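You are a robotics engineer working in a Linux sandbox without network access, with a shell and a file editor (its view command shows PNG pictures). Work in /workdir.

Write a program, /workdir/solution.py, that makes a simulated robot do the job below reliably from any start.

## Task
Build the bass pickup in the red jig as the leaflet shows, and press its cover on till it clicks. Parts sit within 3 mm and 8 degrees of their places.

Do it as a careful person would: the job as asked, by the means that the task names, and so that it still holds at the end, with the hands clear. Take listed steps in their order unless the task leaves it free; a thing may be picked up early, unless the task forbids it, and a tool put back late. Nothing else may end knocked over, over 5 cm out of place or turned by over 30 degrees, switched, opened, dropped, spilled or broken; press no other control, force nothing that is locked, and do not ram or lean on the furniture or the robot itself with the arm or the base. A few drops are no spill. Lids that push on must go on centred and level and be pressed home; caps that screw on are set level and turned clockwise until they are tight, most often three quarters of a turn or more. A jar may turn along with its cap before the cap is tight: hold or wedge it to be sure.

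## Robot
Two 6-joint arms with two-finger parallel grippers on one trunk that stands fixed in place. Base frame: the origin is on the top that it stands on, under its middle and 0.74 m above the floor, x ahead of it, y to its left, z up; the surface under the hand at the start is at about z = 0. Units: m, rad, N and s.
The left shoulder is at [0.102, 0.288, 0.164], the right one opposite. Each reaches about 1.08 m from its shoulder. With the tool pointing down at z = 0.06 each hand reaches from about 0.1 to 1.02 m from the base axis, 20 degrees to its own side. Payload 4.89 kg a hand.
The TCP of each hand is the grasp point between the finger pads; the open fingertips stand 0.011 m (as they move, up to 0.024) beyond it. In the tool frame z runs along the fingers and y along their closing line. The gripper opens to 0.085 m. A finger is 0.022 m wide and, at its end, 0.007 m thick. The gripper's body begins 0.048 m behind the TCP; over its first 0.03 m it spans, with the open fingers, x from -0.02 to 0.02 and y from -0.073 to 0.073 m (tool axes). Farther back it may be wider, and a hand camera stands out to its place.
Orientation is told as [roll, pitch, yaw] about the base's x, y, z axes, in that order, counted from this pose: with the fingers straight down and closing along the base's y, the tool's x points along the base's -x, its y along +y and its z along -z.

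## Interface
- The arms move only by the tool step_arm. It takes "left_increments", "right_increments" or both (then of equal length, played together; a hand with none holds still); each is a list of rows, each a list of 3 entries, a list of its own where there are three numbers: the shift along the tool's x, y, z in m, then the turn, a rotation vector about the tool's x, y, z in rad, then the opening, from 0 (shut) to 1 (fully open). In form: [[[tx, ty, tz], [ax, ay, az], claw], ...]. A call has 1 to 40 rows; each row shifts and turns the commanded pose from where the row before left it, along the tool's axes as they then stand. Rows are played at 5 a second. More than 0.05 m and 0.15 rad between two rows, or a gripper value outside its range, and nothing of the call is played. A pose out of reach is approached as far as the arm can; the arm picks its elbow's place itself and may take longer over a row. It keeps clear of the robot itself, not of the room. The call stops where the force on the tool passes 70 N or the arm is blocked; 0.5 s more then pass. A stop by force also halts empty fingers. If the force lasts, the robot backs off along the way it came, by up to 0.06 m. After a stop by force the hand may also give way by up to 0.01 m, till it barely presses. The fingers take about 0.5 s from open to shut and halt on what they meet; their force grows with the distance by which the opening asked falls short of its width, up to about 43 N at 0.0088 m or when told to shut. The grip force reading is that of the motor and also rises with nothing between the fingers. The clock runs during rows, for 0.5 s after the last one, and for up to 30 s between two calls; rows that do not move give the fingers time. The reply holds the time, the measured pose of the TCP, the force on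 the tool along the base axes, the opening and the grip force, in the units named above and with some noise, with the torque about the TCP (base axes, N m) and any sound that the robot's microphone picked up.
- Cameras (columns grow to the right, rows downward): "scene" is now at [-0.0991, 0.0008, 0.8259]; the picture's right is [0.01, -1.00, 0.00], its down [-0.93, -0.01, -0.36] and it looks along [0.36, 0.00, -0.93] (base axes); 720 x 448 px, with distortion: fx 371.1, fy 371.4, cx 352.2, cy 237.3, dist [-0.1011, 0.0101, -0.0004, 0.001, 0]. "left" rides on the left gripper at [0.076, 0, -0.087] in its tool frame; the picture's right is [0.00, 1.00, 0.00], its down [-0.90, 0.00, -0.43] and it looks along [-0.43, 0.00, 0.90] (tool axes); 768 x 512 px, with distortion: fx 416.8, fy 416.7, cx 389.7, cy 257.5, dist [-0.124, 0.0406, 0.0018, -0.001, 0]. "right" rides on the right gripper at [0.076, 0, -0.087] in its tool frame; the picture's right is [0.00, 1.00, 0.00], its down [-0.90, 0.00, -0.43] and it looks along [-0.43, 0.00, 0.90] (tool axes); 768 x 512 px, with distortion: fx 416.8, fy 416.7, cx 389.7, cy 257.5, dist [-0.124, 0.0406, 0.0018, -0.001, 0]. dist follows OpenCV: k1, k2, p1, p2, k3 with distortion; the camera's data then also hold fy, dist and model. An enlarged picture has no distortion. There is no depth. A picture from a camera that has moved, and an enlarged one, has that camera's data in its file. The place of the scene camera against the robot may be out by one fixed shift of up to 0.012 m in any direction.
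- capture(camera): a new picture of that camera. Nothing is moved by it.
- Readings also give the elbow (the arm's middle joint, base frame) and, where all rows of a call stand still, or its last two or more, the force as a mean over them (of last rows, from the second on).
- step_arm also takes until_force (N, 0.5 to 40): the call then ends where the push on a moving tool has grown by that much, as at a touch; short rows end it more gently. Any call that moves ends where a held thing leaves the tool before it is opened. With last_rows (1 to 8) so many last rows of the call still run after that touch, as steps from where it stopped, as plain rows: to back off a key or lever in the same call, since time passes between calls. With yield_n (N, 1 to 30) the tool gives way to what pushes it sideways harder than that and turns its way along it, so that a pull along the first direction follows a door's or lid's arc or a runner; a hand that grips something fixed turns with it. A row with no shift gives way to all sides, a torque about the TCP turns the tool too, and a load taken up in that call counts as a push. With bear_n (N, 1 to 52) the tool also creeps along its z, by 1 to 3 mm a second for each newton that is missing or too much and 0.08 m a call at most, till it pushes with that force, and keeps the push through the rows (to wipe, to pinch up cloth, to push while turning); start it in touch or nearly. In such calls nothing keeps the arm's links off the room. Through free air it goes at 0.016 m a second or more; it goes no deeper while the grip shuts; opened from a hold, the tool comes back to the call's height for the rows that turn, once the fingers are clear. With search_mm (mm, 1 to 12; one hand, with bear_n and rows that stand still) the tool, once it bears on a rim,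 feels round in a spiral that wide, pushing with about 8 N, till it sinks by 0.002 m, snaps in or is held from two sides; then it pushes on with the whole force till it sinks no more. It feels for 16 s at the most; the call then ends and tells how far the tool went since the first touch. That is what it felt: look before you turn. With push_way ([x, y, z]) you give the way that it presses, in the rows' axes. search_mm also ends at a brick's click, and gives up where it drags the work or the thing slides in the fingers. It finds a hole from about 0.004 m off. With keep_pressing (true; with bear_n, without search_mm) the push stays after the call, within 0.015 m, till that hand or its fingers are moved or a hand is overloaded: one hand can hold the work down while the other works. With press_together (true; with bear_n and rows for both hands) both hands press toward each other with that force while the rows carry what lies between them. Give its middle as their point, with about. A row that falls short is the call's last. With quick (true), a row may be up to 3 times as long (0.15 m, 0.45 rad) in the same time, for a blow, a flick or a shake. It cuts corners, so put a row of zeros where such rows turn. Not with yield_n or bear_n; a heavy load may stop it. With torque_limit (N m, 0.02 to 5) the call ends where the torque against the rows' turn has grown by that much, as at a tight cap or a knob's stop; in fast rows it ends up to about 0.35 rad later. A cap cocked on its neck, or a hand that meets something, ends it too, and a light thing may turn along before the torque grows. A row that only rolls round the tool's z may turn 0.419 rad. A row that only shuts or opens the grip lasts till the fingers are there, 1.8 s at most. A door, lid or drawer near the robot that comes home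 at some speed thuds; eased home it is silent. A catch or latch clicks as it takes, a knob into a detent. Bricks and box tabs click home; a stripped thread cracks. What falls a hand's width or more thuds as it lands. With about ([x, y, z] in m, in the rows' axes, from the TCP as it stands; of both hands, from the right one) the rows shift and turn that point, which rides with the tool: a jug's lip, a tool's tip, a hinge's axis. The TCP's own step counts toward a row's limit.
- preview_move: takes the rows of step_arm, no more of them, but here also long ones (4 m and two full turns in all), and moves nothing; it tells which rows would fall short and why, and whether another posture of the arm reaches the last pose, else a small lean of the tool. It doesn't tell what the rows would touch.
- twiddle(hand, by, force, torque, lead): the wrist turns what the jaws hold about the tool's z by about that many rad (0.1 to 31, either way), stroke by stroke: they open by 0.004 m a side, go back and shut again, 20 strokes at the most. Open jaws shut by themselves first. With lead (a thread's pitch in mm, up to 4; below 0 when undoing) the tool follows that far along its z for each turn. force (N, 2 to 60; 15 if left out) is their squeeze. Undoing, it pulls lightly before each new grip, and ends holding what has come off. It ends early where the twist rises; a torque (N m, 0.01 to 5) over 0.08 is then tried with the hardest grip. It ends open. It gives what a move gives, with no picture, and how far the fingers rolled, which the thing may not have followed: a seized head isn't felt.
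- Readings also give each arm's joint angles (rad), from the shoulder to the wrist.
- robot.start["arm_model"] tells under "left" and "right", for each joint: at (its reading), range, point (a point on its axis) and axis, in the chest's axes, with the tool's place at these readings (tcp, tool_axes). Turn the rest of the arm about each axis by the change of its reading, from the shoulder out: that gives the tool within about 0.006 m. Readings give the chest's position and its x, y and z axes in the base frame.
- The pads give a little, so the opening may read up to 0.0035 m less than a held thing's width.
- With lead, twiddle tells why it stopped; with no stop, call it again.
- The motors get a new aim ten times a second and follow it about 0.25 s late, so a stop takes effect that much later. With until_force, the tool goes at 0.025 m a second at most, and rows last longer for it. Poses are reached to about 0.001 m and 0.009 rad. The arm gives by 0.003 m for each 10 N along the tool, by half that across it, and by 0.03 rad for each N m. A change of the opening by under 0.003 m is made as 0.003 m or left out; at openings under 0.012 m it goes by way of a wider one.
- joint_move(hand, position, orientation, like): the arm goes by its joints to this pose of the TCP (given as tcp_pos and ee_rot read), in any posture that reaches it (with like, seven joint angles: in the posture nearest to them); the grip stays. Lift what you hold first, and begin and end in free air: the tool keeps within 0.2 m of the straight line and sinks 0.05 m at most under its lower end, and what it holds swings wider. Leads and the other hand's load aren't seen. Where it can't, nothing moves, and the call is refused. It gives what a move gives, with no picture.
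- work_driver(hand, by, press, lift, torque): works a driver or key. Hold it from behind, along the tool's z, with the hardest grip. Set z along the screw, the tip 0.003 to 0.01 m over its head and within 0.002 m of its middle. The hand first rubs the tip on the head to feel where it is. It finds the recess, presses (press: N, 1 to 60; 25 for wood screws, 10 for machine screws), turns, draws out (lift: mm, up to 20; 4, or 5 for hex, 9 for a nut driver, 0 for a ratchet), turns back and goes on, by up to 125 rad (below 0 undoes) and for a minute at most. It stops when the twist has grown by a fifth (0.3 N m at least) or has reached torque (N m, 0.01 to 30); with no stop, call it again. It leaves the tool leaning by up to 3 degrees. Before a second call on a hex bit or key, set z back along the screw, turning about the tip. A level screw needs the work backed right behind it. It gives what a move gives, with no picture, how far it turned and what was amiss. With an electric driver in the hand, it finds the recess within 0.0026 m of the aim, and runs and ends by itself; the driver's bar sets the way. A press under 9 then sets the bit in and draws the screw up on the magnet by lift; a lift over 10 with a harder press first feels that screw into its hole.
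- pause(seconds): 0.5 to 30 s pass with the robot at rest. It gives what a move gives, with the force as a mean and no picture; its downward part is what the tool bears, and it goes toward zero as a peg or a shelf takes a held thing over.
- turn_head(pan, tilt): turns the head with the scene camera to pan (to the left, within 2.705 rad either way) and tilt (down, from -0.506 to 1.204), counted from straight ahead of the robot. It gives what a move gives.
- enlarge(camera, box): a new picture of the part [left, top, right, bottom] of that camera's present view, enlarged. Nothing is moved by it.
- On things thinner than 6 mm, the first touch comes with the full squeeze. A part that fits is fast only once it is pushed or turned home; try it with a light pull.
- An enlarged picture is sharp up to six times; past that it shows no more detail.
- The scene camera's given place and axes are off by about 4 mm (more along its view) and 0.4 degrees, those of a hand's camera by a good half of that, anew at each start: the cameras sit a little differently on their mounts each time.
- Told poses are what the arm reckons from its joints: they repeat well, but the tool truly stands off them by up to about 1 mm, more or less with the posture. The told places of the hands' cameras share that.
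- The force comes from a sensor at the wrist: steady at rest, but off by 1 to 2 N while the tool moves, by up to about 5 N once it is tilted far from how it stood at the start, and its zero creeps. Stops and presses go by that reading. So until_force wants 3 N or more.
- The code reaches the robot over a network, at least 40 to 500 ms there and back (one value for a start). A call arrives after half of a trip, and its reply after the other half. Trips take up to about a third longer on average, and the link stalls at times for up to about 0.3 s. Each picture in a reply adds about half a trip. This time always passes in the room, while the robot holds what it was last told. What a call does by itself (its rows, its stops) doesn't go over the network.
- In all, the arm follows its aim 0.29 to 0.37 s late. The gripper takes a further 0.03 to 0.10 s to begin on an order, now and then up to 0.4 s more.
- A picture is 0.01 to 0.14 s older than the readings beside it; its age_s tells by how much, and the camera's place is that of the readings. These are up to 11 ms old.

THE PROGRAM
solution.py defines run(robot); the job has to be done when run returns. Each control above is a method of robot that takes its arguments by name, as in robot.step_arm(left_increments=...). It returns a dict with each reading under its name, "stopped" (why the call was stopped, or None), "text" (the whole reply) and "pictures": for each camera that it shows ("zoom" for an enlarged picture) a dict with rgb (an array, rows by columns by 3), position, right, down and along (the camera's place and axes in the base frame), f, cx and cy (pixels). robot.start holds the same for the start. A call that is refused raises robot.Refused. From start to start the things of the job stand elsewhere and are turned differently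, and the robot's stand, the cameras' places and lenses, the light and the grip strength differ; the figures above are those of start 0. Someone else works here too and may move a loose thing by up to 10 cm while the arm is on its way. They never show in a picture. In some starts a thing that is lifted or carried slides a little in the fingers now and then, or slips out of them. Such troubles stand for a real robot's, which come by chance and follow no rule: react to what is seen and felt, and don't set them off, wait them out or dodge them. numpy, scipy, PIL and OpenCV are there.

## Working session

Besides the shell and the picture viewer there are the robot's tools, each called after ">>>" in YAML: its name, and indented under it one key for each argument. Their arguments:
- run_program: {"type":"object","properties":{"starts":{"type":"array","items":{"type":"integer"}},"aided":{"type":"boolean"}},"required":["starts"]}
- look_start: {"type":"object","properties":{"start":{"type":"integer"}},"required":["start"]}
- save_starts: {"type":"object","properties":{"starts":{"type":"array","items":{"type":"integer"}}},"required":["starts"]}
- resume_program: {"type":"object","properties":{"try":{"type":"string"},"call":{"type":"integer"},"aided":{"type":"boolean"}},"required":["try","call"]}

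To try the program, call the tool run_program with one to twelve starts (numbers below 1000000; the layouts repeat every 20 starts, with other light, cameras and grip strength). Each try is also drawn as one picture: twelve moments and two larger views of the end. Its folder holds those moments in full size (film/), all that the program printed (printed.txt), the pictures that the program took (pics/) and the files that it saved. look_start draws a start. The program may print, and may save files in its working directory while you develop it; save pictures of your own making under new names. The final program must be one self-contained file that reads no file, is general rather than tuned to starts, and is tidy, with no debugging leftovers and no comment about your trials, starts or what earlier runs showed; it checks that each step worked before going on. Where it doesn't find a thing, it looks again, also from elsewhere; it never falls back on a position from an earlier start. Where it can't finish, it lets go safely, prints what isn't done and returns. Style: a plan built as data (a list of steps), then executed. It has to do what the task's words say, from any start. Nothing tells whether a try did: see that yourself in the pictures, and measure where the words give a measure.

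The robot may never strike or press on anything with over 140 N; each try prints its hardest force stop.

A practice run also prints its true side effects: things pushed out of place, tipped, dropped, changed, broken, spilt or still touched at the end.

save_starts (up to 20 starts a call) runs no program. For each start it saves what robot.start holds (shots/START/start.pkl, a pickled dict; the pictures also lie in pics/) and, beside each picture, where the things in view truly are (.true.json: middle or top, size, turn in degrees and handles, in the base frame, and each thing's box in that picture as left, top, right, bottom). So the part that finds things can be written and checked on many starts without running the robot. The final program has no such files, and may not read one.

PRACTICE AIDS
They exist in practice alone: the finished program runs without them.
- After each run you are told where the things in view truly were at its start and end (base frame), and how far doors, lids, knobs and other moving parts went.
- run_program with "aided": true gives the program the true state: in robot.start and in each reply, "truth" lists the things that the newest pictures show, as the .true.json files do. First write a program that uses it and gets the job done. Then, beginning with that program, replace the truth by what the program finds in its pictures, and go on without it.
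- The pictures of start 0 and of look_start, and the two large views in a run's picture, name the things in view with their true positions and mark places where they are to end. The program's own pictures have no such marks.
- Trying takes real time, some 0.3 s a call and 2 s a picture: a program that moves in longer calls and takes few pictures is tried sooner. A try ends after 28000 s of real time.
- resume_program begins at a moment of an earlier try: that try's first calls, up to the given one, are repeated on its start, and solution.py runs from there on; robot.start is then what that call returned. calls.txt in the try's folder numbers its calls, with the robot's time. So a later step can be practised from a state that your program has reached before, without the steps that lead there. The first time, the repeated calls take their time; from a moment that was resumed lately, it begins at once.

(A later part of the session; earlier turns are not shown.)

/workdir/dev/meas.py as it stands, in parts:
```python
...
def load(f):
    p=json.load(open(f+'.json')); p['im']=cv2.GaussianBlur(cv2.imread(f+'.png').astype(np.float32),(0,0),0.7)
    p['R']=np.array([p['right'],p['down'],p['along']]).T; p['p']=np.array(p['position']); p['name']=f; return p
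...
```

```bash
cd /workdir && cat dev/lib1.py dev/meas.py dev/t_kin.py dev/mont.py dev/m1.py; cat solution.py; python3 -c "
import json
L=json.load(open('dev/layouts.json'))
print(type(L), list(L)[:3] if isinstance(L,dict) else len(L))
k=list(L)[0]
print(json.dumps(L[k] if isinstance(L,dict) else L[0])[:3500])
"
```

```text
import numpy as np, json, cv2
from scipy.spatial.transform import Rotation as Rot
R0=np.diag([-1.,1.,-1.])
def rot(rpy): return Rot.from_euler('xyz',rpy).as_matrix()@R0
def ypose(yaw,tilt=0,roll=0): return Rot.from_euler('ZYX',[yaw,tilt,roll]).as_matrix()@R0
def proj(p,X):
    R=np.array([p['right'],p['down'],p['along']]); c=(np.atleast_2d(X)-p['position'])@R.T
    x=c[:,0]/c[:,2]; y=c[:,1]/c[:,2]
    if 'dist' in p:
        k1,k2,p1,p2,k3=p['dist']; r2=x*x+y*y; g=1+k1*r2+k2*r2*r2
        x,y=x*g+2*p1*x*y+p2*(r2+2*x*x), y*g+p1*(r2+2*y*y)+2*p2*x*y
    return np.c_[p['f']*x+p['cx'],p.get('fy',p['f'])*y+p['cy']]
MR=np.array([[0,1,0],[-0.9030,0,-0.4297],[-0.4297,0,0.9030]]).T; MP=np.array([0.0755,0,-0.087])
class A:
    def __init__(s,robot,h):
        s.r=robot; s.h=h; s.last=robot.start; s.g=1.; s.cp,s.cR=s.pose()
    def pose(s): return np.array(s.last[s.h+'_tcp_pos']),rot(s.last[s.h+'_ee_rot'])
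    def rows(s,way,step=0.04):
        rows=[]
        for q,Q in way:
            q=np.array(q,float); rv=Rot.from_matrix(s.cR.T@Q).as_rotvec()
            n=int(max(1,np.ceil(np.linalg.norm(q-s.cp)/step),np.ceil(np.linalg.norm(rv)/0.13)))
            d=(q-s.cp)/n; dR=Rot.from_rotvec(rv/n).as_matrix()
            for i in range(n):
                rows.append([(s.cR.T@d).tolist(),(rv/n).tolist(),s.g]); s.cR=s.cR@dR
            s.cp=q;s.cR=Q
        return rows
    def go(s,*way,g=None,still=1,step=0.04,**kw):
        if g is not None: s.g=g
        rows=s.rows(way,step)+[[[0,0,0],[0,0,0],s.g]]*still
        for i in range(0,len(rows),40):
            s.last=s.r.step_arm(**{s.h+'_increments':rows[i:i+40]},**kw)
        p,R=s.pose()
        if np.linalg.norm(p-s.cp)>0.003 and not kw: print('short',s.h,s.cp,p,s.last['stopped'])
        if s.last['stopped']: s.cp=p
        else: s.cp=s.cp+0.5*(p-s.cp)
        return s.last
    def cam(s):
        p,R=s.pose(); C=R@MR
        return dict(position=p+R@MP,right=C[:,0],down=C[:,1],along=C[:,2],f=416.8,cx=389.7,cy=257.5,dist=[-0.124,0.0406,0.0018,-0.001,0])
    def zoom(s,X,r):
        c=s.cam(); u,v=proj(c,X)[0]; w=max(64,416.8*r/np.linalg.norm(X-c['position'])); hh=w*2/3
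        return s.r.enlarge(camera=s.h,box=[int(max(0,u-w)),int(max(0,v-hh)),int(min(768,u+w)),int(min(512,v+hh))])
    def aim(s,X,d,yaw,tilt=0,roll=0):
        R=ypose(yaw,tilt,roll); return np.array(X)-R@(MR[:,2]*d+MP),R
import numpy as np, cv2, json, sys
from scipy.spatial.transform import Rotation as Rot
from scipy.optimize import least_squares
from scipy.ndimage import map_coordinates, gaussian_filter1d
np.set_printoptions(precision=3,suppress=True,linewidth=200)
def load(f):
    p=json.load(open(f+'.json')); p['im']=cv2.GaussianBlur(cv2.imread(f+'.png').astype(np.float32),(0,0),0.7)
    p['R']=np.array([p['right'],p['down'],p['along']]).T; p['p']=np.array(p['position']); p['name']=f; return p
def cam(v,he): return v['p']+v['R']@he[:3]*1e-3, v['R']@Rot.from_rotvec(he[3:6]*1e-3).as_matrix()
def proj(v,he,X):
    p,R=cam(v,he); c=(X-p)@R; return c[:,:2]/c[:,2:]*v['f']+[v['cx'],v['cy']]
def rect(a,b,c,n=25):
    P=[];N=[]
    for s in (-1,1):
        for t in np.linspace(-1,1,n): P+=[[t*(a-c),s*b],[s*a,t*(b-c)]]; N+=[[0,s],[s,0]]
    return np.array(P,float),np.array(N,float)
def circ(x,y,r,n=24):
    t=np.arange(n)*2*np.pi/n; N=np.c_[np.cos(t),np.sin(t)]; return N*r+[x,y],N
def edges(v,he,X,Tn,r):
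    u=proj(v,he,X); t=proj(v,he,X+Tn*1e-4)-u; t/=np.linalg.norm(t,axis=1)[:,None]; n=np.c_[-t[:,1],t[:,0]]
    s=np.arange(-r,r+.01,0.5)
    q=u[:,None,None]+n[:,None,None]*s[None,:,None,None]+t[:,None,None]*np.array([-1.5,0,1.5])[None,None,:,None]
    I=np.stack([map_coordinates(np.sqrt(v['im'][...,c]+8),[q[...,1],q[...,0]],order=1,mode='nearest').mean(2) for c in range(3)],-1)
    g=np.linalg.norm(gaussian_filter1d(I,1.2,axis=1,order=1),axis=2)
    k=np.clip((g*np.exp(-0.5*(s/r)**2)).argmax(1),1,len(s)-2); i=np.arange(len(k))
    a,b,c=g[i,k-1],g[i,k],g[i,k+1]; off=s[k]+0.5*np.clip(0.5*(a-c)/np.minimum(a-2*b+c,-1e-9),-1,1)
    H,W=v['im'].shape[:2]; ok=(u[:,0]>r)&(u[:,0]<W-r)&(u[:,1]>r)&(u[:,1]<H-r)&(b>0.04)
    return u+n*off[:,None],n,ok
def fit(views,model,x0,free,he,fit_he=False,rs=(25,12,6,4,3),draw=None,sig=None):
    keys=list(free); x=dict(x0); he=he.copy()
    def world(x,v,he,sel=None):
        R=Rot.from_euler('z',x['yaw'],degrees=True).as_matrix(); o=np.array([x['x'],x['y'],x['z']])*1e-3
        P,N,z0,z1=model(x); c=R.T@(cam(v,he)[0]-o)*1e3
        if sel is None: sel=((c[:2]-P)*N).sum(1)>0
        X=np.c_[P,np.where(sel,z0,z1)]*1e-3; Tn=np.c_[-N[:,1],N[:,0],0*N[:,0]]
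        return X@R.T+o,Tn@R.T,sel
    for r in rs:
        obs=[]
        for v in views:
            X,Tn,sel=world(x,v,he); obs.append((sel,)+edges(v,he,X,Tn,r))
        def res(z):
            y=dict(x); y.update(zip(keys,z)); h=z[len(keys):] if fit_he else he
            out=[((proj(v,h,world(y,v,h,sel)[0])-e)*n).sum(1)[ok] for v,(sel,e,n,ok) in zip(views,obs)]
            if fit_he: out.append(h/np.array([2,2,2,3,3,3]))
            return np.concatenate(out)
        z0=np.r_[[x[k] for k in keys],he if fit_he else []]
        s=least_squares(res,z0,loss='cauchy',f_scale=max(r/6,.5),diff_step=None,x_scale=1.0)
        x.update(zip(keys,s.x))
        if fit_he: he=s.x[len(keys):]
    print({k:round(float(x[k]),2) for k in keys},'he',he,'med',np.median(abs(s.fun)).round(2))
    ims=[]
    for v in views:
        im=cv2.imread(v['name']+'.png')
        for u in proj(v,he,world(x,v,he)[0]): cv2.circle(im,(int(u[0]*16),int(u[1]*16)),20,(0,255,0),-1,16,4)
        ims.append(im)
    return x,he,ims
def cat(*a): return [np.concatenate([np.broadcast_to(b[i],(len(b[0]),)+((2,) if i<2 else ())) for b in a]) for i in range(4)]
def top(v,he,o,w,h,res):
    xs=np.arange(-w,w,res); ys=np.arange(-h,h,res); Y,X=np.meshgrid(xs,ys)
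    u=proj(v,he,np.c_[o[0]+X.ravel(),o[1]+Y.ravel(),np.full(X.size,o[2])]*1e-3).reshape(X.shape+(2,)).astype(np.float32)
    return cv2.remap(cv2.imread(v['name']+'.png'),u,None,cv2.INTER_CUBIC)
exec(open('src/a_geometry.py').read()+open('src/d_robot.py').read())
import pickle
np.set_printoptions(precision=3,suppress=True,linewidth=200)
def tool(p,r):
    T=frame(*np.array(p)*1e3,yaw=r[2],pitch=r[1],roll=r[0])@DOWN; return T
for side,p,r,J in ((1,[0.2502,0.1,0.1501],[-0.012,0.801,-0.007],[0.438,0.127,1.976,1.353,1.255,0.311]),(-1,[0.2492,-0.1508,0.1498],[0.002,-0.002,2.601],[0.538,-0.368,2.384,2.012,1.571,-2.063]),(-1,[0.2991,-0.1502,0.2482],[-0.003,0.096,0.003],[0.438,-0.318,2.068,1.662,1.534,0.433])):
    T=tool(p,r); q=joints_for(T,side); print(q[0],J,abs(posture(q,side)[0][0]-T).max())
import sys; sys.path.insert(0,'dev'); from mont import mont; import json
def cam(f):
    p=json.load(open(f+'.json')); C=np.eye(4); C[:3,:3]=np.array([p['right'],p['down'],p['along']]).T; C[:3,3]=np.array(p['position'])*1e3; return p,C
def draw(f,balls,im=None):
    p,C=cam(f); im=cv2.imread(f+'.png') if im is None else im; c=carried(inverse(C),balls[:,:3]); x=c[:,:2]/c[:,2:]
    if 'dist' in p: r2=(x**2).sum(1,keepdims=True); x=x*(1+p['dist'][0]*r2+p['dist'][1]*r2**2)
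    for u,z,r in zip(x*p['f']+[p['cx'],p['cy']],c[:,2],balls[:,3]):
        if z>30 and abs(u).max()<3000: cv2.circle(im,(int(u[0]),int(u[1])),int(r*p['f']/z),(0,255,0),1)
    return im
d='runs/009_start1/pics/'; ims=[]
for a,b,g in (('083_zoom','084_left',85),('089_zoom','090_left',8.5)):
    T=cam(d+b)[1]@inverse(LENS); B=placed_balls(T[None],hand_balls(g))[0]
    ims.append(draw(d+a,np.vstack([B,posture(joints_for(T,1),1)[1][0]])))
M=np.vstack([s.skin(14) for s in MAST])
ims+=[draw('runs/010_start1/pics/019_right',M),draw('runs/004_start0/pics/014_left',M),draw('runs/004_start0/pics/018_scene',M)]
ims.append(draw(d+'090_left',hand_balls(8.5)[:-6]@np.eye(4) if 0 else placed_balls(T[None],hand_balls(8.5)[:-6])[0]))
mont(ims,2,740)
import sys,cv2,numpy as np,os
def mont(files,cols,w,out='dev/m.png'):
    ims=[]
    for f in files:
        im=cv2.imread(f) if isinstance(f,str) else f
        h=w*2//3; sc=min(w/im.shape[1],h/im.shape[0]); r=cv2.resize(im,None,fx=sc,fy=sc,interpolation=cv2.INTER_AREA)
        c=np.zeros((h,w,3),np.uint8); r=r[:h,:w]; c[:r.shape[0],:r.shape[1]]=r
        if isinstance(f,str): cv2.putText(c,os.path.basename(f)[:-4],(3,14),0,0.5,(0,255,255),1)
        ims.append(c)
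    while len(ims)%cols: ims.append(ims[0]*0)
    cv2.imwrite(out,np.vstack([np.hstack(ims[i:i+cols]) for i in range(0,len(ims),cols)]))
if __name__=='__main__': mont(sys.argv[3:],int(sys.argv[1]),int(sys.argv[2]))
import sys; sys.path.insert(0,'dev')
from meas import *; from mont import mont
V=lambda *n:[load('runs/009_start1/pics/%03d_zoom'%k) for k in n]
jig=lambda x:cat(rect(x['a'],x['b'],8)+(-x['h'],0.))
x,he,ims=fit(V(5,7,10,12,15,17,20),jig,dict(x=330,y=40,z=23,yaw=90,a=70,b=45,h=14),'x y z yaw a b h'.split(),np.zeros(6),True)
x,he,ims=fit(V(5,7,10,12,15,17,20),jig,dict(x=330,y=40,z=23,yaw=90,a=70,b=45,h=14),'x y z yaw'.split(),np.zeros(6),True)
for v in V(5,7,10,12,15,17,20): fit([v],jig,x,'x y z yaw'.split(),he,rs=(6,4,3))
np.save('dev/heL.npy',he)
t=[cv2.resize(top(v,he,[x['x'],x['y'],x['z']],52,32,0.1)[:160,:240],None,fx=2.5,fy=2.5) for v in V(5,10,12,15,17,20)]
pl=lambda x:cat(rect(x['a'],x['b'],4)+(-x['h'],0.))
x,_,i2=fit(V(22,25,27),pl,dict(x=325,y=215,z=19.4,yaw=90,a=48,b=27,h=2.4),'x y z yaw a b h'.split(),he)
pin=lambda x:cat(*[circ(s*x['px'],t*x['py'],x['r'])+(0.,0.) for s in(-1,1) for t in (-1,1)])
x,_,i3=fit(V(22,25,27),pin,dict(x,z=37.3,px=41,py=12,r=0.8),'x y z px py r'.split(),he,rs=(12,8,5,3,2))
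sp=lambda x:cat(rect(x['a'],x['b'],2)+(-x['h'],0.),*[circ(0,s*x['py'],x['r'])+(0.,0.) for s in(-1,1)])
x,_,i4=fit(V(30,32,35),sp,dict(x=242,y=220,z=23,yaw=90,a=5,b=23,h=6,py=12,r=2.2),'x y z yaw a b h py r'.split(),he)
br=lambda x:cat(rect(x['a'],x['b'],2)+(-x['h'],0.))
x,_,i5=fit(V(37,40,42),br,dict(x=240,y=150,z=23,yaw=90,a=34,b=6.5,h=6),'x y z yaw a b h'.split(),he)
cv=lambda x:cat(rect(x['a'],x['b'],5)+(-x['h'],0.),*[circ(k*x['px'],s*x['py'],x['r'])+(0.,0.) for s in(-1,1) for k in (-1.5,-.5,.5,1.5)])
x,_,i6=fit(V(45,47,50),cv,dict(x=412,y=215,z=31,yaw=90,a=48,b=27,h=22,px=19,py=12,r=5.5),'x y z yaw a b h px py r'.split(),he)
co=lambda x:cat(rect(33,x['b'],0)[0][::2][None][0:0].reshape(0,2)[:0].reshape(0,2).__class__ and (rect(33,x['b'],0)[0][::2],rect(33,x['b'],0)[1][::2],-x['h'],0.),*[circ(k*x['px'],0,x['r'])+(0.,0.) for k in (-1.5,-.5,.5,1.5)],*[circ(k*x['qx'],0,x['q'])+(0.,0.) for k in (-1,1)])
x,hr,i7=fit(V(55,57,60),co,dict(x=360,y=-135,z=21,yaw=90,b=11.5,h=12,px=19,r=5.2,qx=40,q=2),'x y z yaw b h r qx q'.split(),np.zeros(6),True)
po=lambda x:cat(circ(0,0,x['r'])+(0.,0.),circ(0,0,x['R'])+(-x['c'],-x['c']))
x,_,i8=fit(V(62,65,67),po,dict(x=224,y=-36,z=31,yaw=0,r=3.75,R=4.75,c=1),'x y z r R c'.split(),hr,rs=(14,10,7,5,3))
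mont(t+[ims[0],i2[1],i3[1],i4[1],i5[1],i6[1],i7[1],i8[0],i8[1]],3,560)
import numpy as np, json, cv2
from scipy.spatial.transform import Rotation as Rot
R0=np.diag([-1.,1.,-1.])
def rot(rpy): return Rot.from_euler('xyz',rpy).as_matrix()@R0
def ypose(yaw,tilt=0,roll=0): return Rot.from_euler('ZYX',[yaw,tilt,roll]).as_matrix()@R0
def proj(p,X):
    R=np.array([p['right'],p['down'],p['along']]); c=(np.atleast_2d(X)-p['position'])@R.T
    x=c[:,0]/c[:,2]; y=c[:,1]/c[:,2]
    if 'dist' in p:
        k1,k2,p1,p2,k3=p['dist']; r2=x*x+y*y; g=1+k1*r2+k2*r2*r2
        x,y=x*g+2*p1*x*y+p2*(r2+2*x*x), y*g+p1*(r2+2*y*y)+2*p2*x*y
    return np.c_[p['f']*x+p['cx'],p.get('fy',p['f'])*y+p['cy']]
MR=np.array([[0,1,0],[-0.9030,0,-0.4297],[-0.4297,0,0.9030]]).T; MP=np.array([0.0755,0,-0.087])
class A:
    def __init__(s,robot,h):
        s.r=robot; s.h=h; s.last=robot.start; s.g=1.; s.cp,s.cR=s.pose()
    def pose(s): return np.array(s.last[s.h+'_tcp_pos']),rot(s.last[s.h+'_ee_rot'])
    def rows(s,way,step=0.04):
        rows=[]
        for q,Q in way:
            q=np.array(q,float); rv=Rot.from_matrix(s.cR.T@Q).as_rotvec()
            n=int(max(1,np.ceil(np.linalg.norm(q-s.cp)/step),np.ceil(np.linalg.norm(rv)/0.13)))
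            d=(q-s.cp)/n; dR=Rot.from_rotvec(rv/n).as_matrix()
            for i in range(n):
                rows.append([(s.cR.T@d).tolist(),(rv/n).tolist(),s.g]); s.cR=s.cR@dR
            s.cp=q;s.cR=Q
        return rows
    def go(s,*way,g=None,still=1,step=0.04,**kw):
        if g is not None: s.g=g
        rows=s.rows(way,step)+[[[0,0,0],[0,0,0],s.g]]*still
        for i in range(0,len(rows),40):
            s.last=s.r.step_arm(**{s.h+'_increments':rows[i:i+40]},**kw)
        p,R=s.pose()
        if np.linalg.norm(p-s.cp)>0.003 and not kw: print('short',s.h,s.cp,p,s.last['stopped'])
        if s.last['stopped']: s.cp=p
        else: s.cp=s.cp+0.5*(p-s.cp)
        return s.last
    def cam(s):
        p,R=s.pose(); C=R@MR
        return dict(position=p+R@MP,right=C[:,0],down=C[:,1],along=C[:,2],f=416.8,cx=389.7,cy=257.5,dist=[-0.124,0.0406,0.0018,-0.001,0])
    def zoom(s,X,r):
        c=s.cam(); u,v=proj(c,X)[0]; w=max(64,416.8*r/np.linalg.norm(X-c['position'])); hh=w*2/3
        return s.r.enlarge(camera=s.h,box=[int(max(0,u-w)),int(max(0,v-hh)),int(min(768,u+w)),int(min(512,v+hh))])
    def aim(s,X,d,yaw,tilt=0,roll=0):
        R=ypose(yaw,tilt,roll); return np.array(X)-R@(MR[:,2]*d+MP),R
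import time
def prev(a,way):
    cp,cR=a.cp,a.cR; rows=[]
    for q,Q in way:
        rows.append([(cR.T@(q-cp)).tolist(),Rot.from_matrix(cR.T@Q).as_rotvec().tolist(),a.g]); cp,cR=q,Q
    t=time.time(); r=a.r.preview_move(**{a.h+'_increments':rows}); return r['text']+' %.1fs'%(time.time()-t)
def run(robot):
    L=A(robot,'left'); R=A(robot,'right')
    R.go(([0.45,-0.38,0.35],ypose(0)),([0.30,-0.2,0.2],ypose(0)),g=0.3)
    L.go(([0.45,0.3,0.35],ypose(0)),([0.33,0.25,0.2],ypose(0)),g=0.3)
    def t(a,X,yaw,tilt,roll=0):
        X=np.array(X); Q=ypose(yaw,tilt,roll); p=X-Q[:,2]*0.02
        print(a.h,X,yaw,tilt,roll,prev(a,[(p+[0,0,0.08],Q),(p,Q)]))
    for tilt in (0,0.4,0.8): t(L,[0.142,0.315,0.02],0,tilt)
    for tilt in (0,-0.4,-0.8): t(L,[0.142,0.315,0.02],-3.1,tilt)
    for yaw in (0,1.57,3.1): t(R,[0.037,-0.081,0.018],yaw,0)
    for yaw in (0,1.57,3.1): t(R,[0.164,-0.31,0.018],yaw,0)
    t(L,[0.164,-0.31,0.018],0,0)
    R.go(([0.3,-0.25,0.25],ypose(1.57)),R.aim([0,0,0.3],0.5,2.4,-0.9)); robot.capture(camera='right')
    R.go(([0.4,-0.3,0.3],ypose(1.57)),([0.45,-0.6,0.3],ypose(0)))
    t(L,[0.164,-0.31,0.018],0,0);t(L,[0.232,-0.42,0.018],0,0)
    L.go(([0.4,0.65,0.3],ypose(0)))
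    R.go(([0.30,-0.1,0.2],ypose(0)))
    t(R,[0.142,0.315,0.02],0,0);t(R,[0.142,0.315,0.02],0,0.4);t(R,[0.192,0.315,0.02],0,0)
    R.go(([0.30,-0.1,0.2],ypose(0)))
<class 'dict'> ['0', '1', '2']
[{"name": "brass baseplate", "centre": [0.285, 0.233, 0.027], "size": [0.096, 0.054, 0.02], "yaw": -87.0, "tilt": 0, "foot_top_z": [0.017, 0.038]}, {"name": "maple spacer", "centre": [0.192, 0.27, 0.02], "size": [0.01, 0.046, 0.006], "yaw": -90.0, "tilt": 0, "foot_top_z": [0.017, 0.023]}, {"name": "alnico bar", "centre": [0.19, 0.2, 0.02], "size": [0.068, 0.013, 0.006], "yaw": -90.0, "tilt": 0, "foot_top_z": [0.017, 0.023]}, {"name": "wound coil", "centre": [0.402, -0.11, 0.012], "size": [0.09, 0.023, 0.012], "yaw": 89.0, "tilt": 34, "foot_top_z": [0.0, 0.023]}, {"name": "wound coil", "centre": [0.31, -0.085, 0.015], "size": [0.09, 0.023, 0.012], "yaw": -90.0, "tilt": 0, "foot_top_z": [0.009, 0.021]}, {"name": "pole piece", "centre": [0.153, 0.01, 0.005], "size": [0.01, 0.01, 0.022], "yaw": 89.0, "tilt": 90, "foot_top_z": [-0.001, 0.01]}, {"name": "pickup cover", "centre": [0.362, 0.265, 0.02], "size": [0.096, 0.054, 0.022], "yaw": -90.0, "tilt": 0, "foot_top_z": [0.009, 0.031], "box": [123, -13, 261, 35]}, {"name": "orange t-shirt", "centre": [0.429, 0.532, 0.037], "corners": [[0.368, 0.418, 0.002], [0.524, 0.557, 0.007], [0.498, 0.641, 0.011], [0.316, 0.514, 0.009]], "top_z": 0.132, "own_corners": [[0.438, 0.616, 0.002], [0.455, 0.524, 0.002], [0.328, 0.515, 0.001], [0.503, 0.59, 0.001]], "lies_open": 0.17, "neck": [0.366, 0.437, 0.002], "box": [390, -16, 651, 193]}, {"name": "pickup leaflet", "centre": [0.525, 0.14, 0.133], "size": [0.42, 0.193, 0.265], "yaw": -90.0, "tilt": 0, "foot_top_z": [0.0, 0.265], "box": [-5, 78, 326, 482]}, {"name": "yellow duster", "centre": [0.382,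 -0.358, 0.022], "corners": [[0.26, -0.391, 0.022], [0.496, -0.377, 0.004], [0.504, -0.339, 0.021], [0.268, -0.325, 0.0]], "top_z": 0.062, "own_corners": [[0.504, -0.339, 0.021], [0.442, -0.365, 0.0], [0.274, -0.343, 0.002], [0.249, -0.364, 0.025]], "lies_open": 0.2}, {"name": "pickup jig", "centre": [0.28, 0.09, 0.016], "size": [0.14, 0.09, 0.014], "yaw": -90.0, "tilt": 0, "foot_top_z": [0.009, 0.023]}, {"name": "pickup job board", "centre": [0.28, 0.09, 0.009], "size": [0.52, 0.23, 0.018], "yaw": -90.0, "tilt": 0, "foot_top_z": [0.0, 0.018], "box": [-4, -15, 309, 49]}, {"name": "pole piece", "centre": [0.268, -0.066, 0.02], "size": [0.01, 0.01, 0.022], "yaw": -127.0, "tilt": 0, "foot_top_z": [0.009, 0.031]}, {"name": "pole piece", "centre": [0.083, -0.05, 0.011], "size": [0.01, 0.01, 0.022], "yaw": -96.0, "tilt": 0, "foot_top_z": [0.0, 0.022]}, {"name": "pole piece", "centre": [0.045, -0.109, 0.011], "size": [0.01, 0.01, 0.022], "yaw": 96.0, "tilt": 0, "foot_top_z": [0.0, 0.022]}, {"name": "pole piece", "centre": [0.12, -0.12, 0.011], "size": [0.01, 0.01, 0.022], "yaw": -19.0, "tilt": 0, "foot_top_z": [0.0, 0.022]}, {"name": "pole piece", "centre": [0.231, -0.032, 0.02], "size": [0.01, 0.01, 0.022], "yaw": 38.0, "tilt": 0, "foot_top_z": [0.009, 0.031]}, {"name": "pole piece", "centre": [0.037, -0.081, 0.011], "size": [0.01, 0.01, 0.022], "yaw": -132.0, "tilt": 0, "foot_top_z": [0.0, 0.022]}, {"name": "pole piece", "centre": [0.163, -0.258, 0.011], "size": [0.01, 0.01, 0.022], "yaw": 66.0, "tilt": 0, "foot_top_z": [0.0, 0.022]}]
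```

View /workdir/start0/pics/000_scene.png

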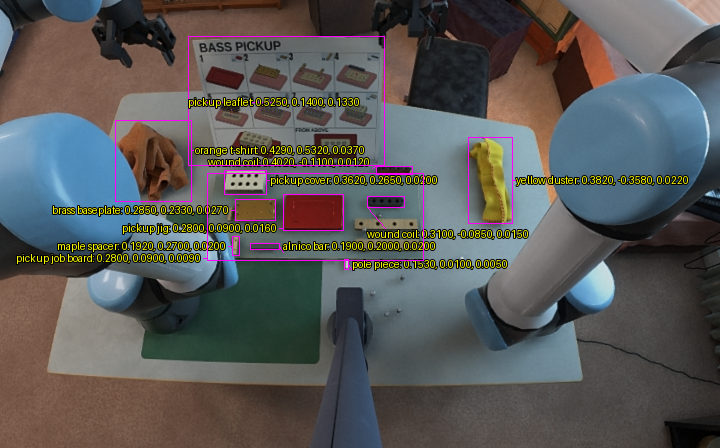

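```bash
cd /workdir && P=runs/009_start1/pics; python3 dev/mont.py 3 600 $P/005_zoom.png $P/025_zoom.png $P/030_zoom.png $P/040_zoom.png $P/045_zoom.png $P/055_zoom.png $P/062_zoom.png $P/070_zoom.png $P/072_zoom.png; ls runs/004_start0/pics runs/005_start3/pics | head -80
```

```text
runs/004_start0/pics:
000_left.json
000_left.png
000_right.json
000_right.png
000_scene.json
000_scene.png
004_left.json
004_left.png
005_zoom.json
005_zoom.png
007_left.json
007_left.png
009_left.json
009_left.png
012_left.json
012_left.png
014_left.json
014_left.png
017_right.json
017_right.png
018_scene.json
018_scene.png

runs/005_start3/pics:
000_left.json
000_left.png
000_right.json
000_right.png
000_scene.json
000_scene.png
005_scene.json
005_scene.png
006_zoom.json
006_zoom.png
007_zoom.json
007_zoom.png
008_zoom.json
008_zoom.png
009_zoom.json
009_zoom.png
010_zoom.json
010_zoom.png
011_zoom.json
011_zoom.png
013_right.json
013_right.png
```

View /workdir/dev/m.png

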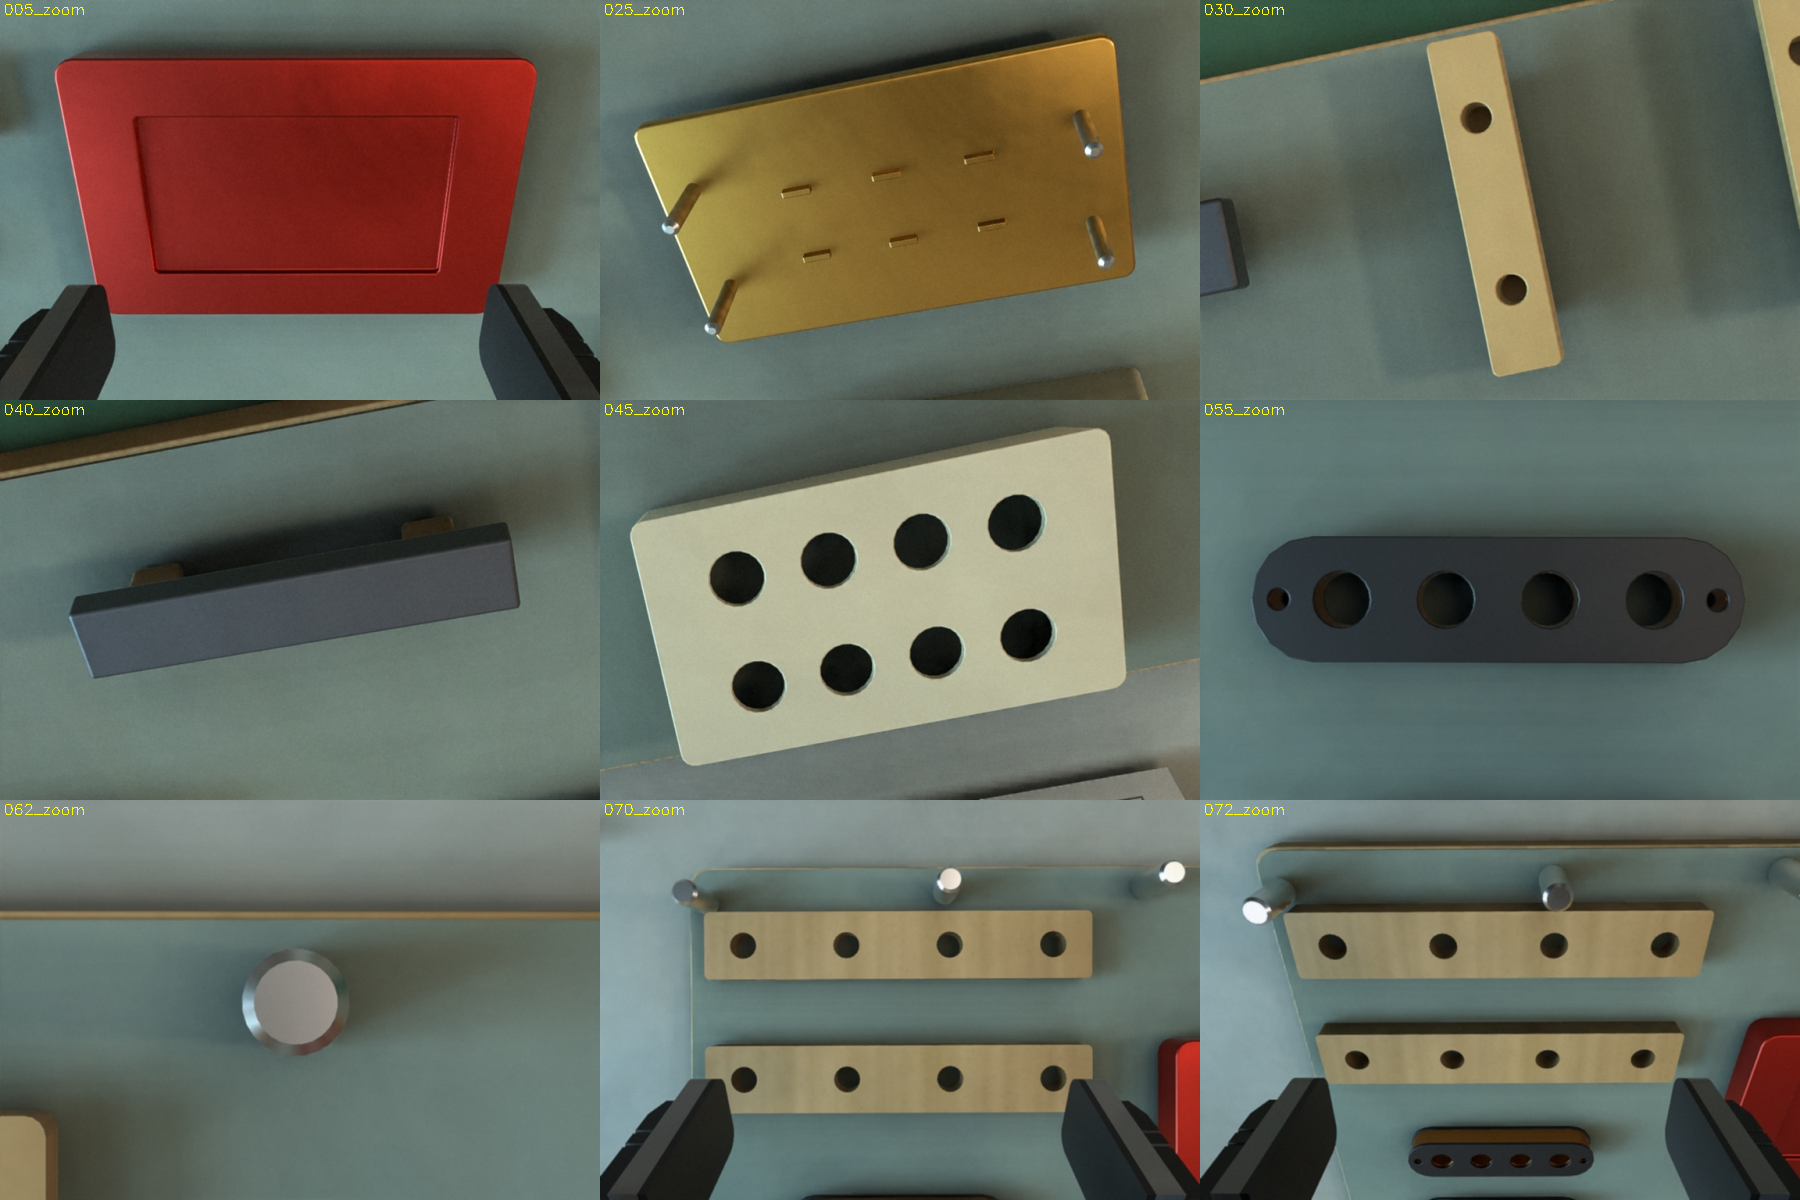

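```bash
cd /workdir && sed -i '/across = across - 2 \* np.cross/d' src/d_robot.py && python3 dev/t_kin.py && cat > dev/t_lay.py <<'E'
import json,numpy as np,cv2
L=json.load(open('dev/layouts.json'))
ims=[]
for k in range(20):
    im=np.full((420,640,3),255,np.uint8)
    def px(x,y): return (int(320-y*1000*0.58),int(400-x*1000*0.58))
    for t in sorted(L[str(k)],key=lambda t:-t.get('size',[1])[0]):
        c=t['centre']
        if 'size' in t:
            a,b=t['size'][:2]
            if t['name']=='pole piece' and t['tilt']>45: a,b=0.012,0.012
            y=np.radians(t['yaw']); R=np.array([[np.cos(y),-np.sin(y)],[np.sin(y),np.cos(y)]])
            P=np.array([px(*(R@[sa*a/2,sb*b/2]+c[:2])) for sa,sb in((1,1),(1,-1),(-1,-1),(-1,1))])
            col=(0,0,255) if t['tilt']>3 else (0,0,0)
            cv2.polylines(im,[P],True,col,1)
        else: cv2.polylines(im,[np.array([px(*p[:2]) for p in t['corners']])],True,(0,160,255),1)
    for s in (-1,1): cv2.circle(im,px(0.06,s*0.42),int(75*.58),(255,0,0),1)
    cv2.circle(im,px(0,0),int(48*.58),(255,0,0),1)
    cv2.putText(im,str(k),(5,20),0,0.7,(0,0,0),2); ims.append(im[60:,60:580] if 0 else im)
cv2.imwrite('dev/m.png',cv2.resize(np.vstack([np.hstack(ims[i:i+4]) for i in range(0,20,4)]),None,fx=0.8,fy=0.8,interpolation=cv2.INTER_AREA))
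import collections
D=collections.defaultdict(list)
for k in range(20):
    j=[t for t in L[str(k)] if t['name']=='pickup jig'][0]['centre']
    for t in L[str(k)]: D[t['name']].append(list(np.array(t['centre'][:2])*1e3)+list((np.array(t['centre'][:2])-j[:2])*1e3))
for n,v in D.items(): print(n,len(v),np.min(v,0).round(),np.max(v,0).round())
E
python3 dev/t_lay.py
```

```text
[0.438 0.127 1.977 1.354 1.255 0.311] [0.438, 0.127, 1.976, 1.353, 1.255, 0.311] 1.4210854715202004e-13
[ 0.538 -0.368  2.383  2.012  1.57  -2.063] [0.538, -0.368, 2.384, 2.012, 1.571, -2.063] 1.1368683772161603e-13
[ 0.437 -0.319  2.068  1.661  1.533  0.433] [0.438, -0.318, 2.068, 1.662, 1.534, 0.433] 1.1368683772161603e-13
brass baseplate 20 [225.  -2.  -8.  58.] [424. 265.  94. 175.]
maple spacer 37 [142. 120. -88. 180.] [242. 270. -88. 225.]
alnico bar 20 [140.  50. -90. 110.] [240. 200. -90. 110.]
wound coil 40 [ 258. -235.    2. -220.] [501.  58. 171.  18.]
pole piece 149 [  37. -420. -258. -370.] [433.  56. 103. -26.]
pickup cover 20 [312.  93.  49. 103.] [425. 265.  95. 193.]
orange t-shirt 18 [379. 383. 149. 442.] [479. 532. 149. 443.]
pickup leaflet 20 [475. -10. 232.  31.] [593. 176. 263. 131.]
yellow duster 20 [ 332. -508.  102. -448.] [ 432. -358.  102. -448.]
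pickup jig 20 [230. -60.   0.   0.] [330.  90.   0.   0.]
pickup job board 14 [230. -60.   0.   0.] [330.  90.   0.   0.]
```

View /workdir/dev/m.png

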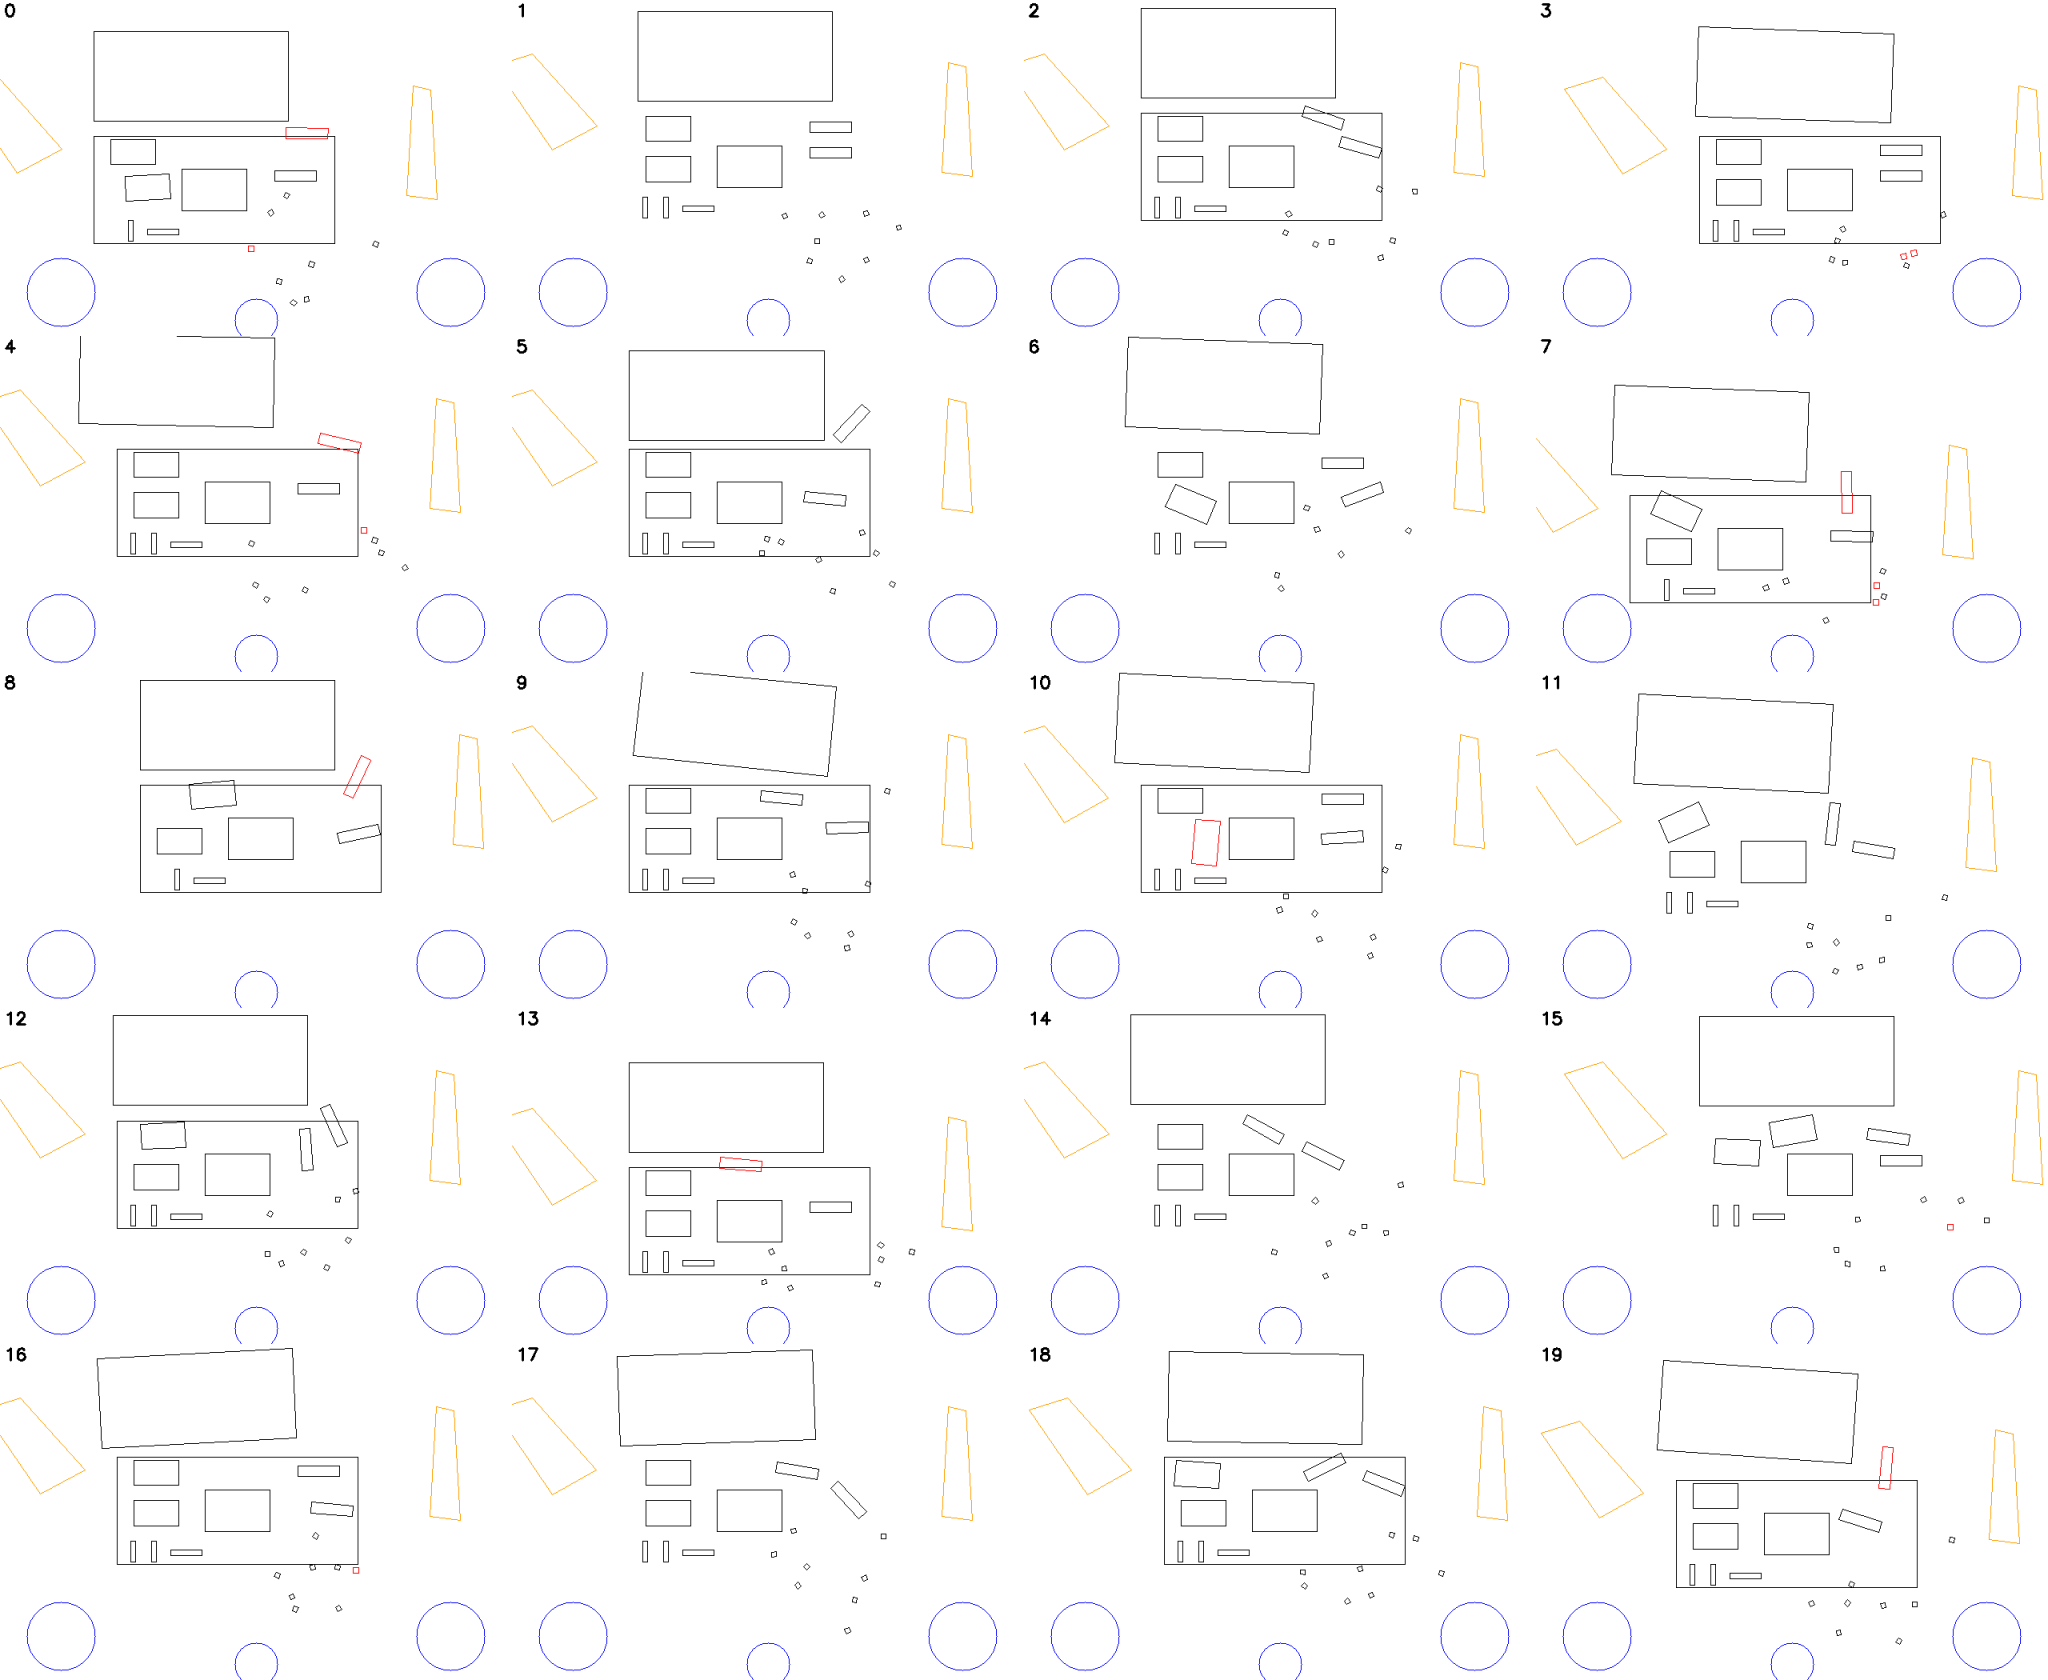

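```bash
cd /workdir && cat runs/009_start1/pics/005_zoom.json; echo; cat runs/009_start1/pics/062_zoom.json; echo; cat runs/009_start1/pics/084_left.json; echo; ls runs/009_start1 runs/009_start1/film; head -12 runs/009_start1/calls.txt | cut -c1-300; python3 dev/mont.py 3 620 runs/005_start3/pics/013_right.png runs/006_start13/pics/013_right.png runs/004_start0/pics/004_left.png runs/004_start0/pics/009_left.png runs/004_start0/pics/012_left.png runs/004_start0/pics/014_left.png runs/004_start0/pics/017_right.png runs/009_start1/pics/084_left.png start0/pics/000_right.png
```

```text
{"position": [0.2565, 0.0409, 0.1767], "right": [0.0011, 1.0, -0.0015], "down": [0.9025, -0.0004, 0.4306], "along": [0.4306, -0.0019, -0.9025], "f": 690.3, "cx": 387.1, "cy": 259.6, "age_s": 0.071}
{"position": [0.2215, -0.0342, 0.2055], "right": [0.0006, 1.0, -0.0053], "down": [1.0, -0.0005, 0.0079], "along": [0.0079, -0.0053, -1.0], "f": 2467.7, "cx": 387.9, "cy": 259.1, "age_s": 0.075}
{"position": [0.3005, 0.0501, 0.238], "right": [-0.9793, 0.2024, -0.0023], "down": [0.1821, 0.8857, 0.427], "along": [0.0885, 0.4177, -0.9042], "f": 416.8, "cx": 389.7, "cy": 257.5, "fy": 416.7, "dist": [-0.124, 0.0406, 0.0018, -0.001, 0], "model": "radial", "age_s": 0.071}
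runs/009_start1:
calls.txt
film
film.png
pics
printed.txt
solution.py

runs/009_start1/film:
00_0s.png
01_12s.png
02_21s.png
03_34s.png
04_49s.png
05_56s.png
06_71s.png
07_77s.png
08_93s.png
09_108s.png
10_114s.png
11_128s.png
1 2.0 s step_arm
2 4.8 s step_arm
3 6.7 s step_arm
4 6.9 s enlarge
5 8.9 s step_arm
6 9.1 s enlarge
7 12.5 s step_arm
8 12.7 s enlarge
9 15.7 s step_arm
10 15.9 s enlarge
11 21.5 s step_arm
12 21.7 s enlarge[ WARN:0@0.020] global loadsave.cpp:275 findDecoder imread_('runs/006_start13/pics/013_right.png'): can't open/read file: check file path/integrity
Traceback (most recent call last):
  File "/workdir/dev/mont.py", line 12, in <module>
    if __name__=='__main__': mont(sys.argv[3:],int(sys.argv[1]),int(sys.argv[2]))
                             ~~~~^^^^^^^^^^^^^^^^^^^^^^^^^^^^^^^^^^^^^^^^^^^^^^^^
  File "/workdir/dev/mont.py", line 6, in mont
    h=w*2//3; sc=min(w/im.shape[1],h/im.shape[0]); r=cv2.resize(im,None,fx=sc,fy=sc,interpolation=cv2.INTER_AREA)
                       ^^^^^^^^
AttributeError: 'NoneType' object has no attribute 'shape'
```

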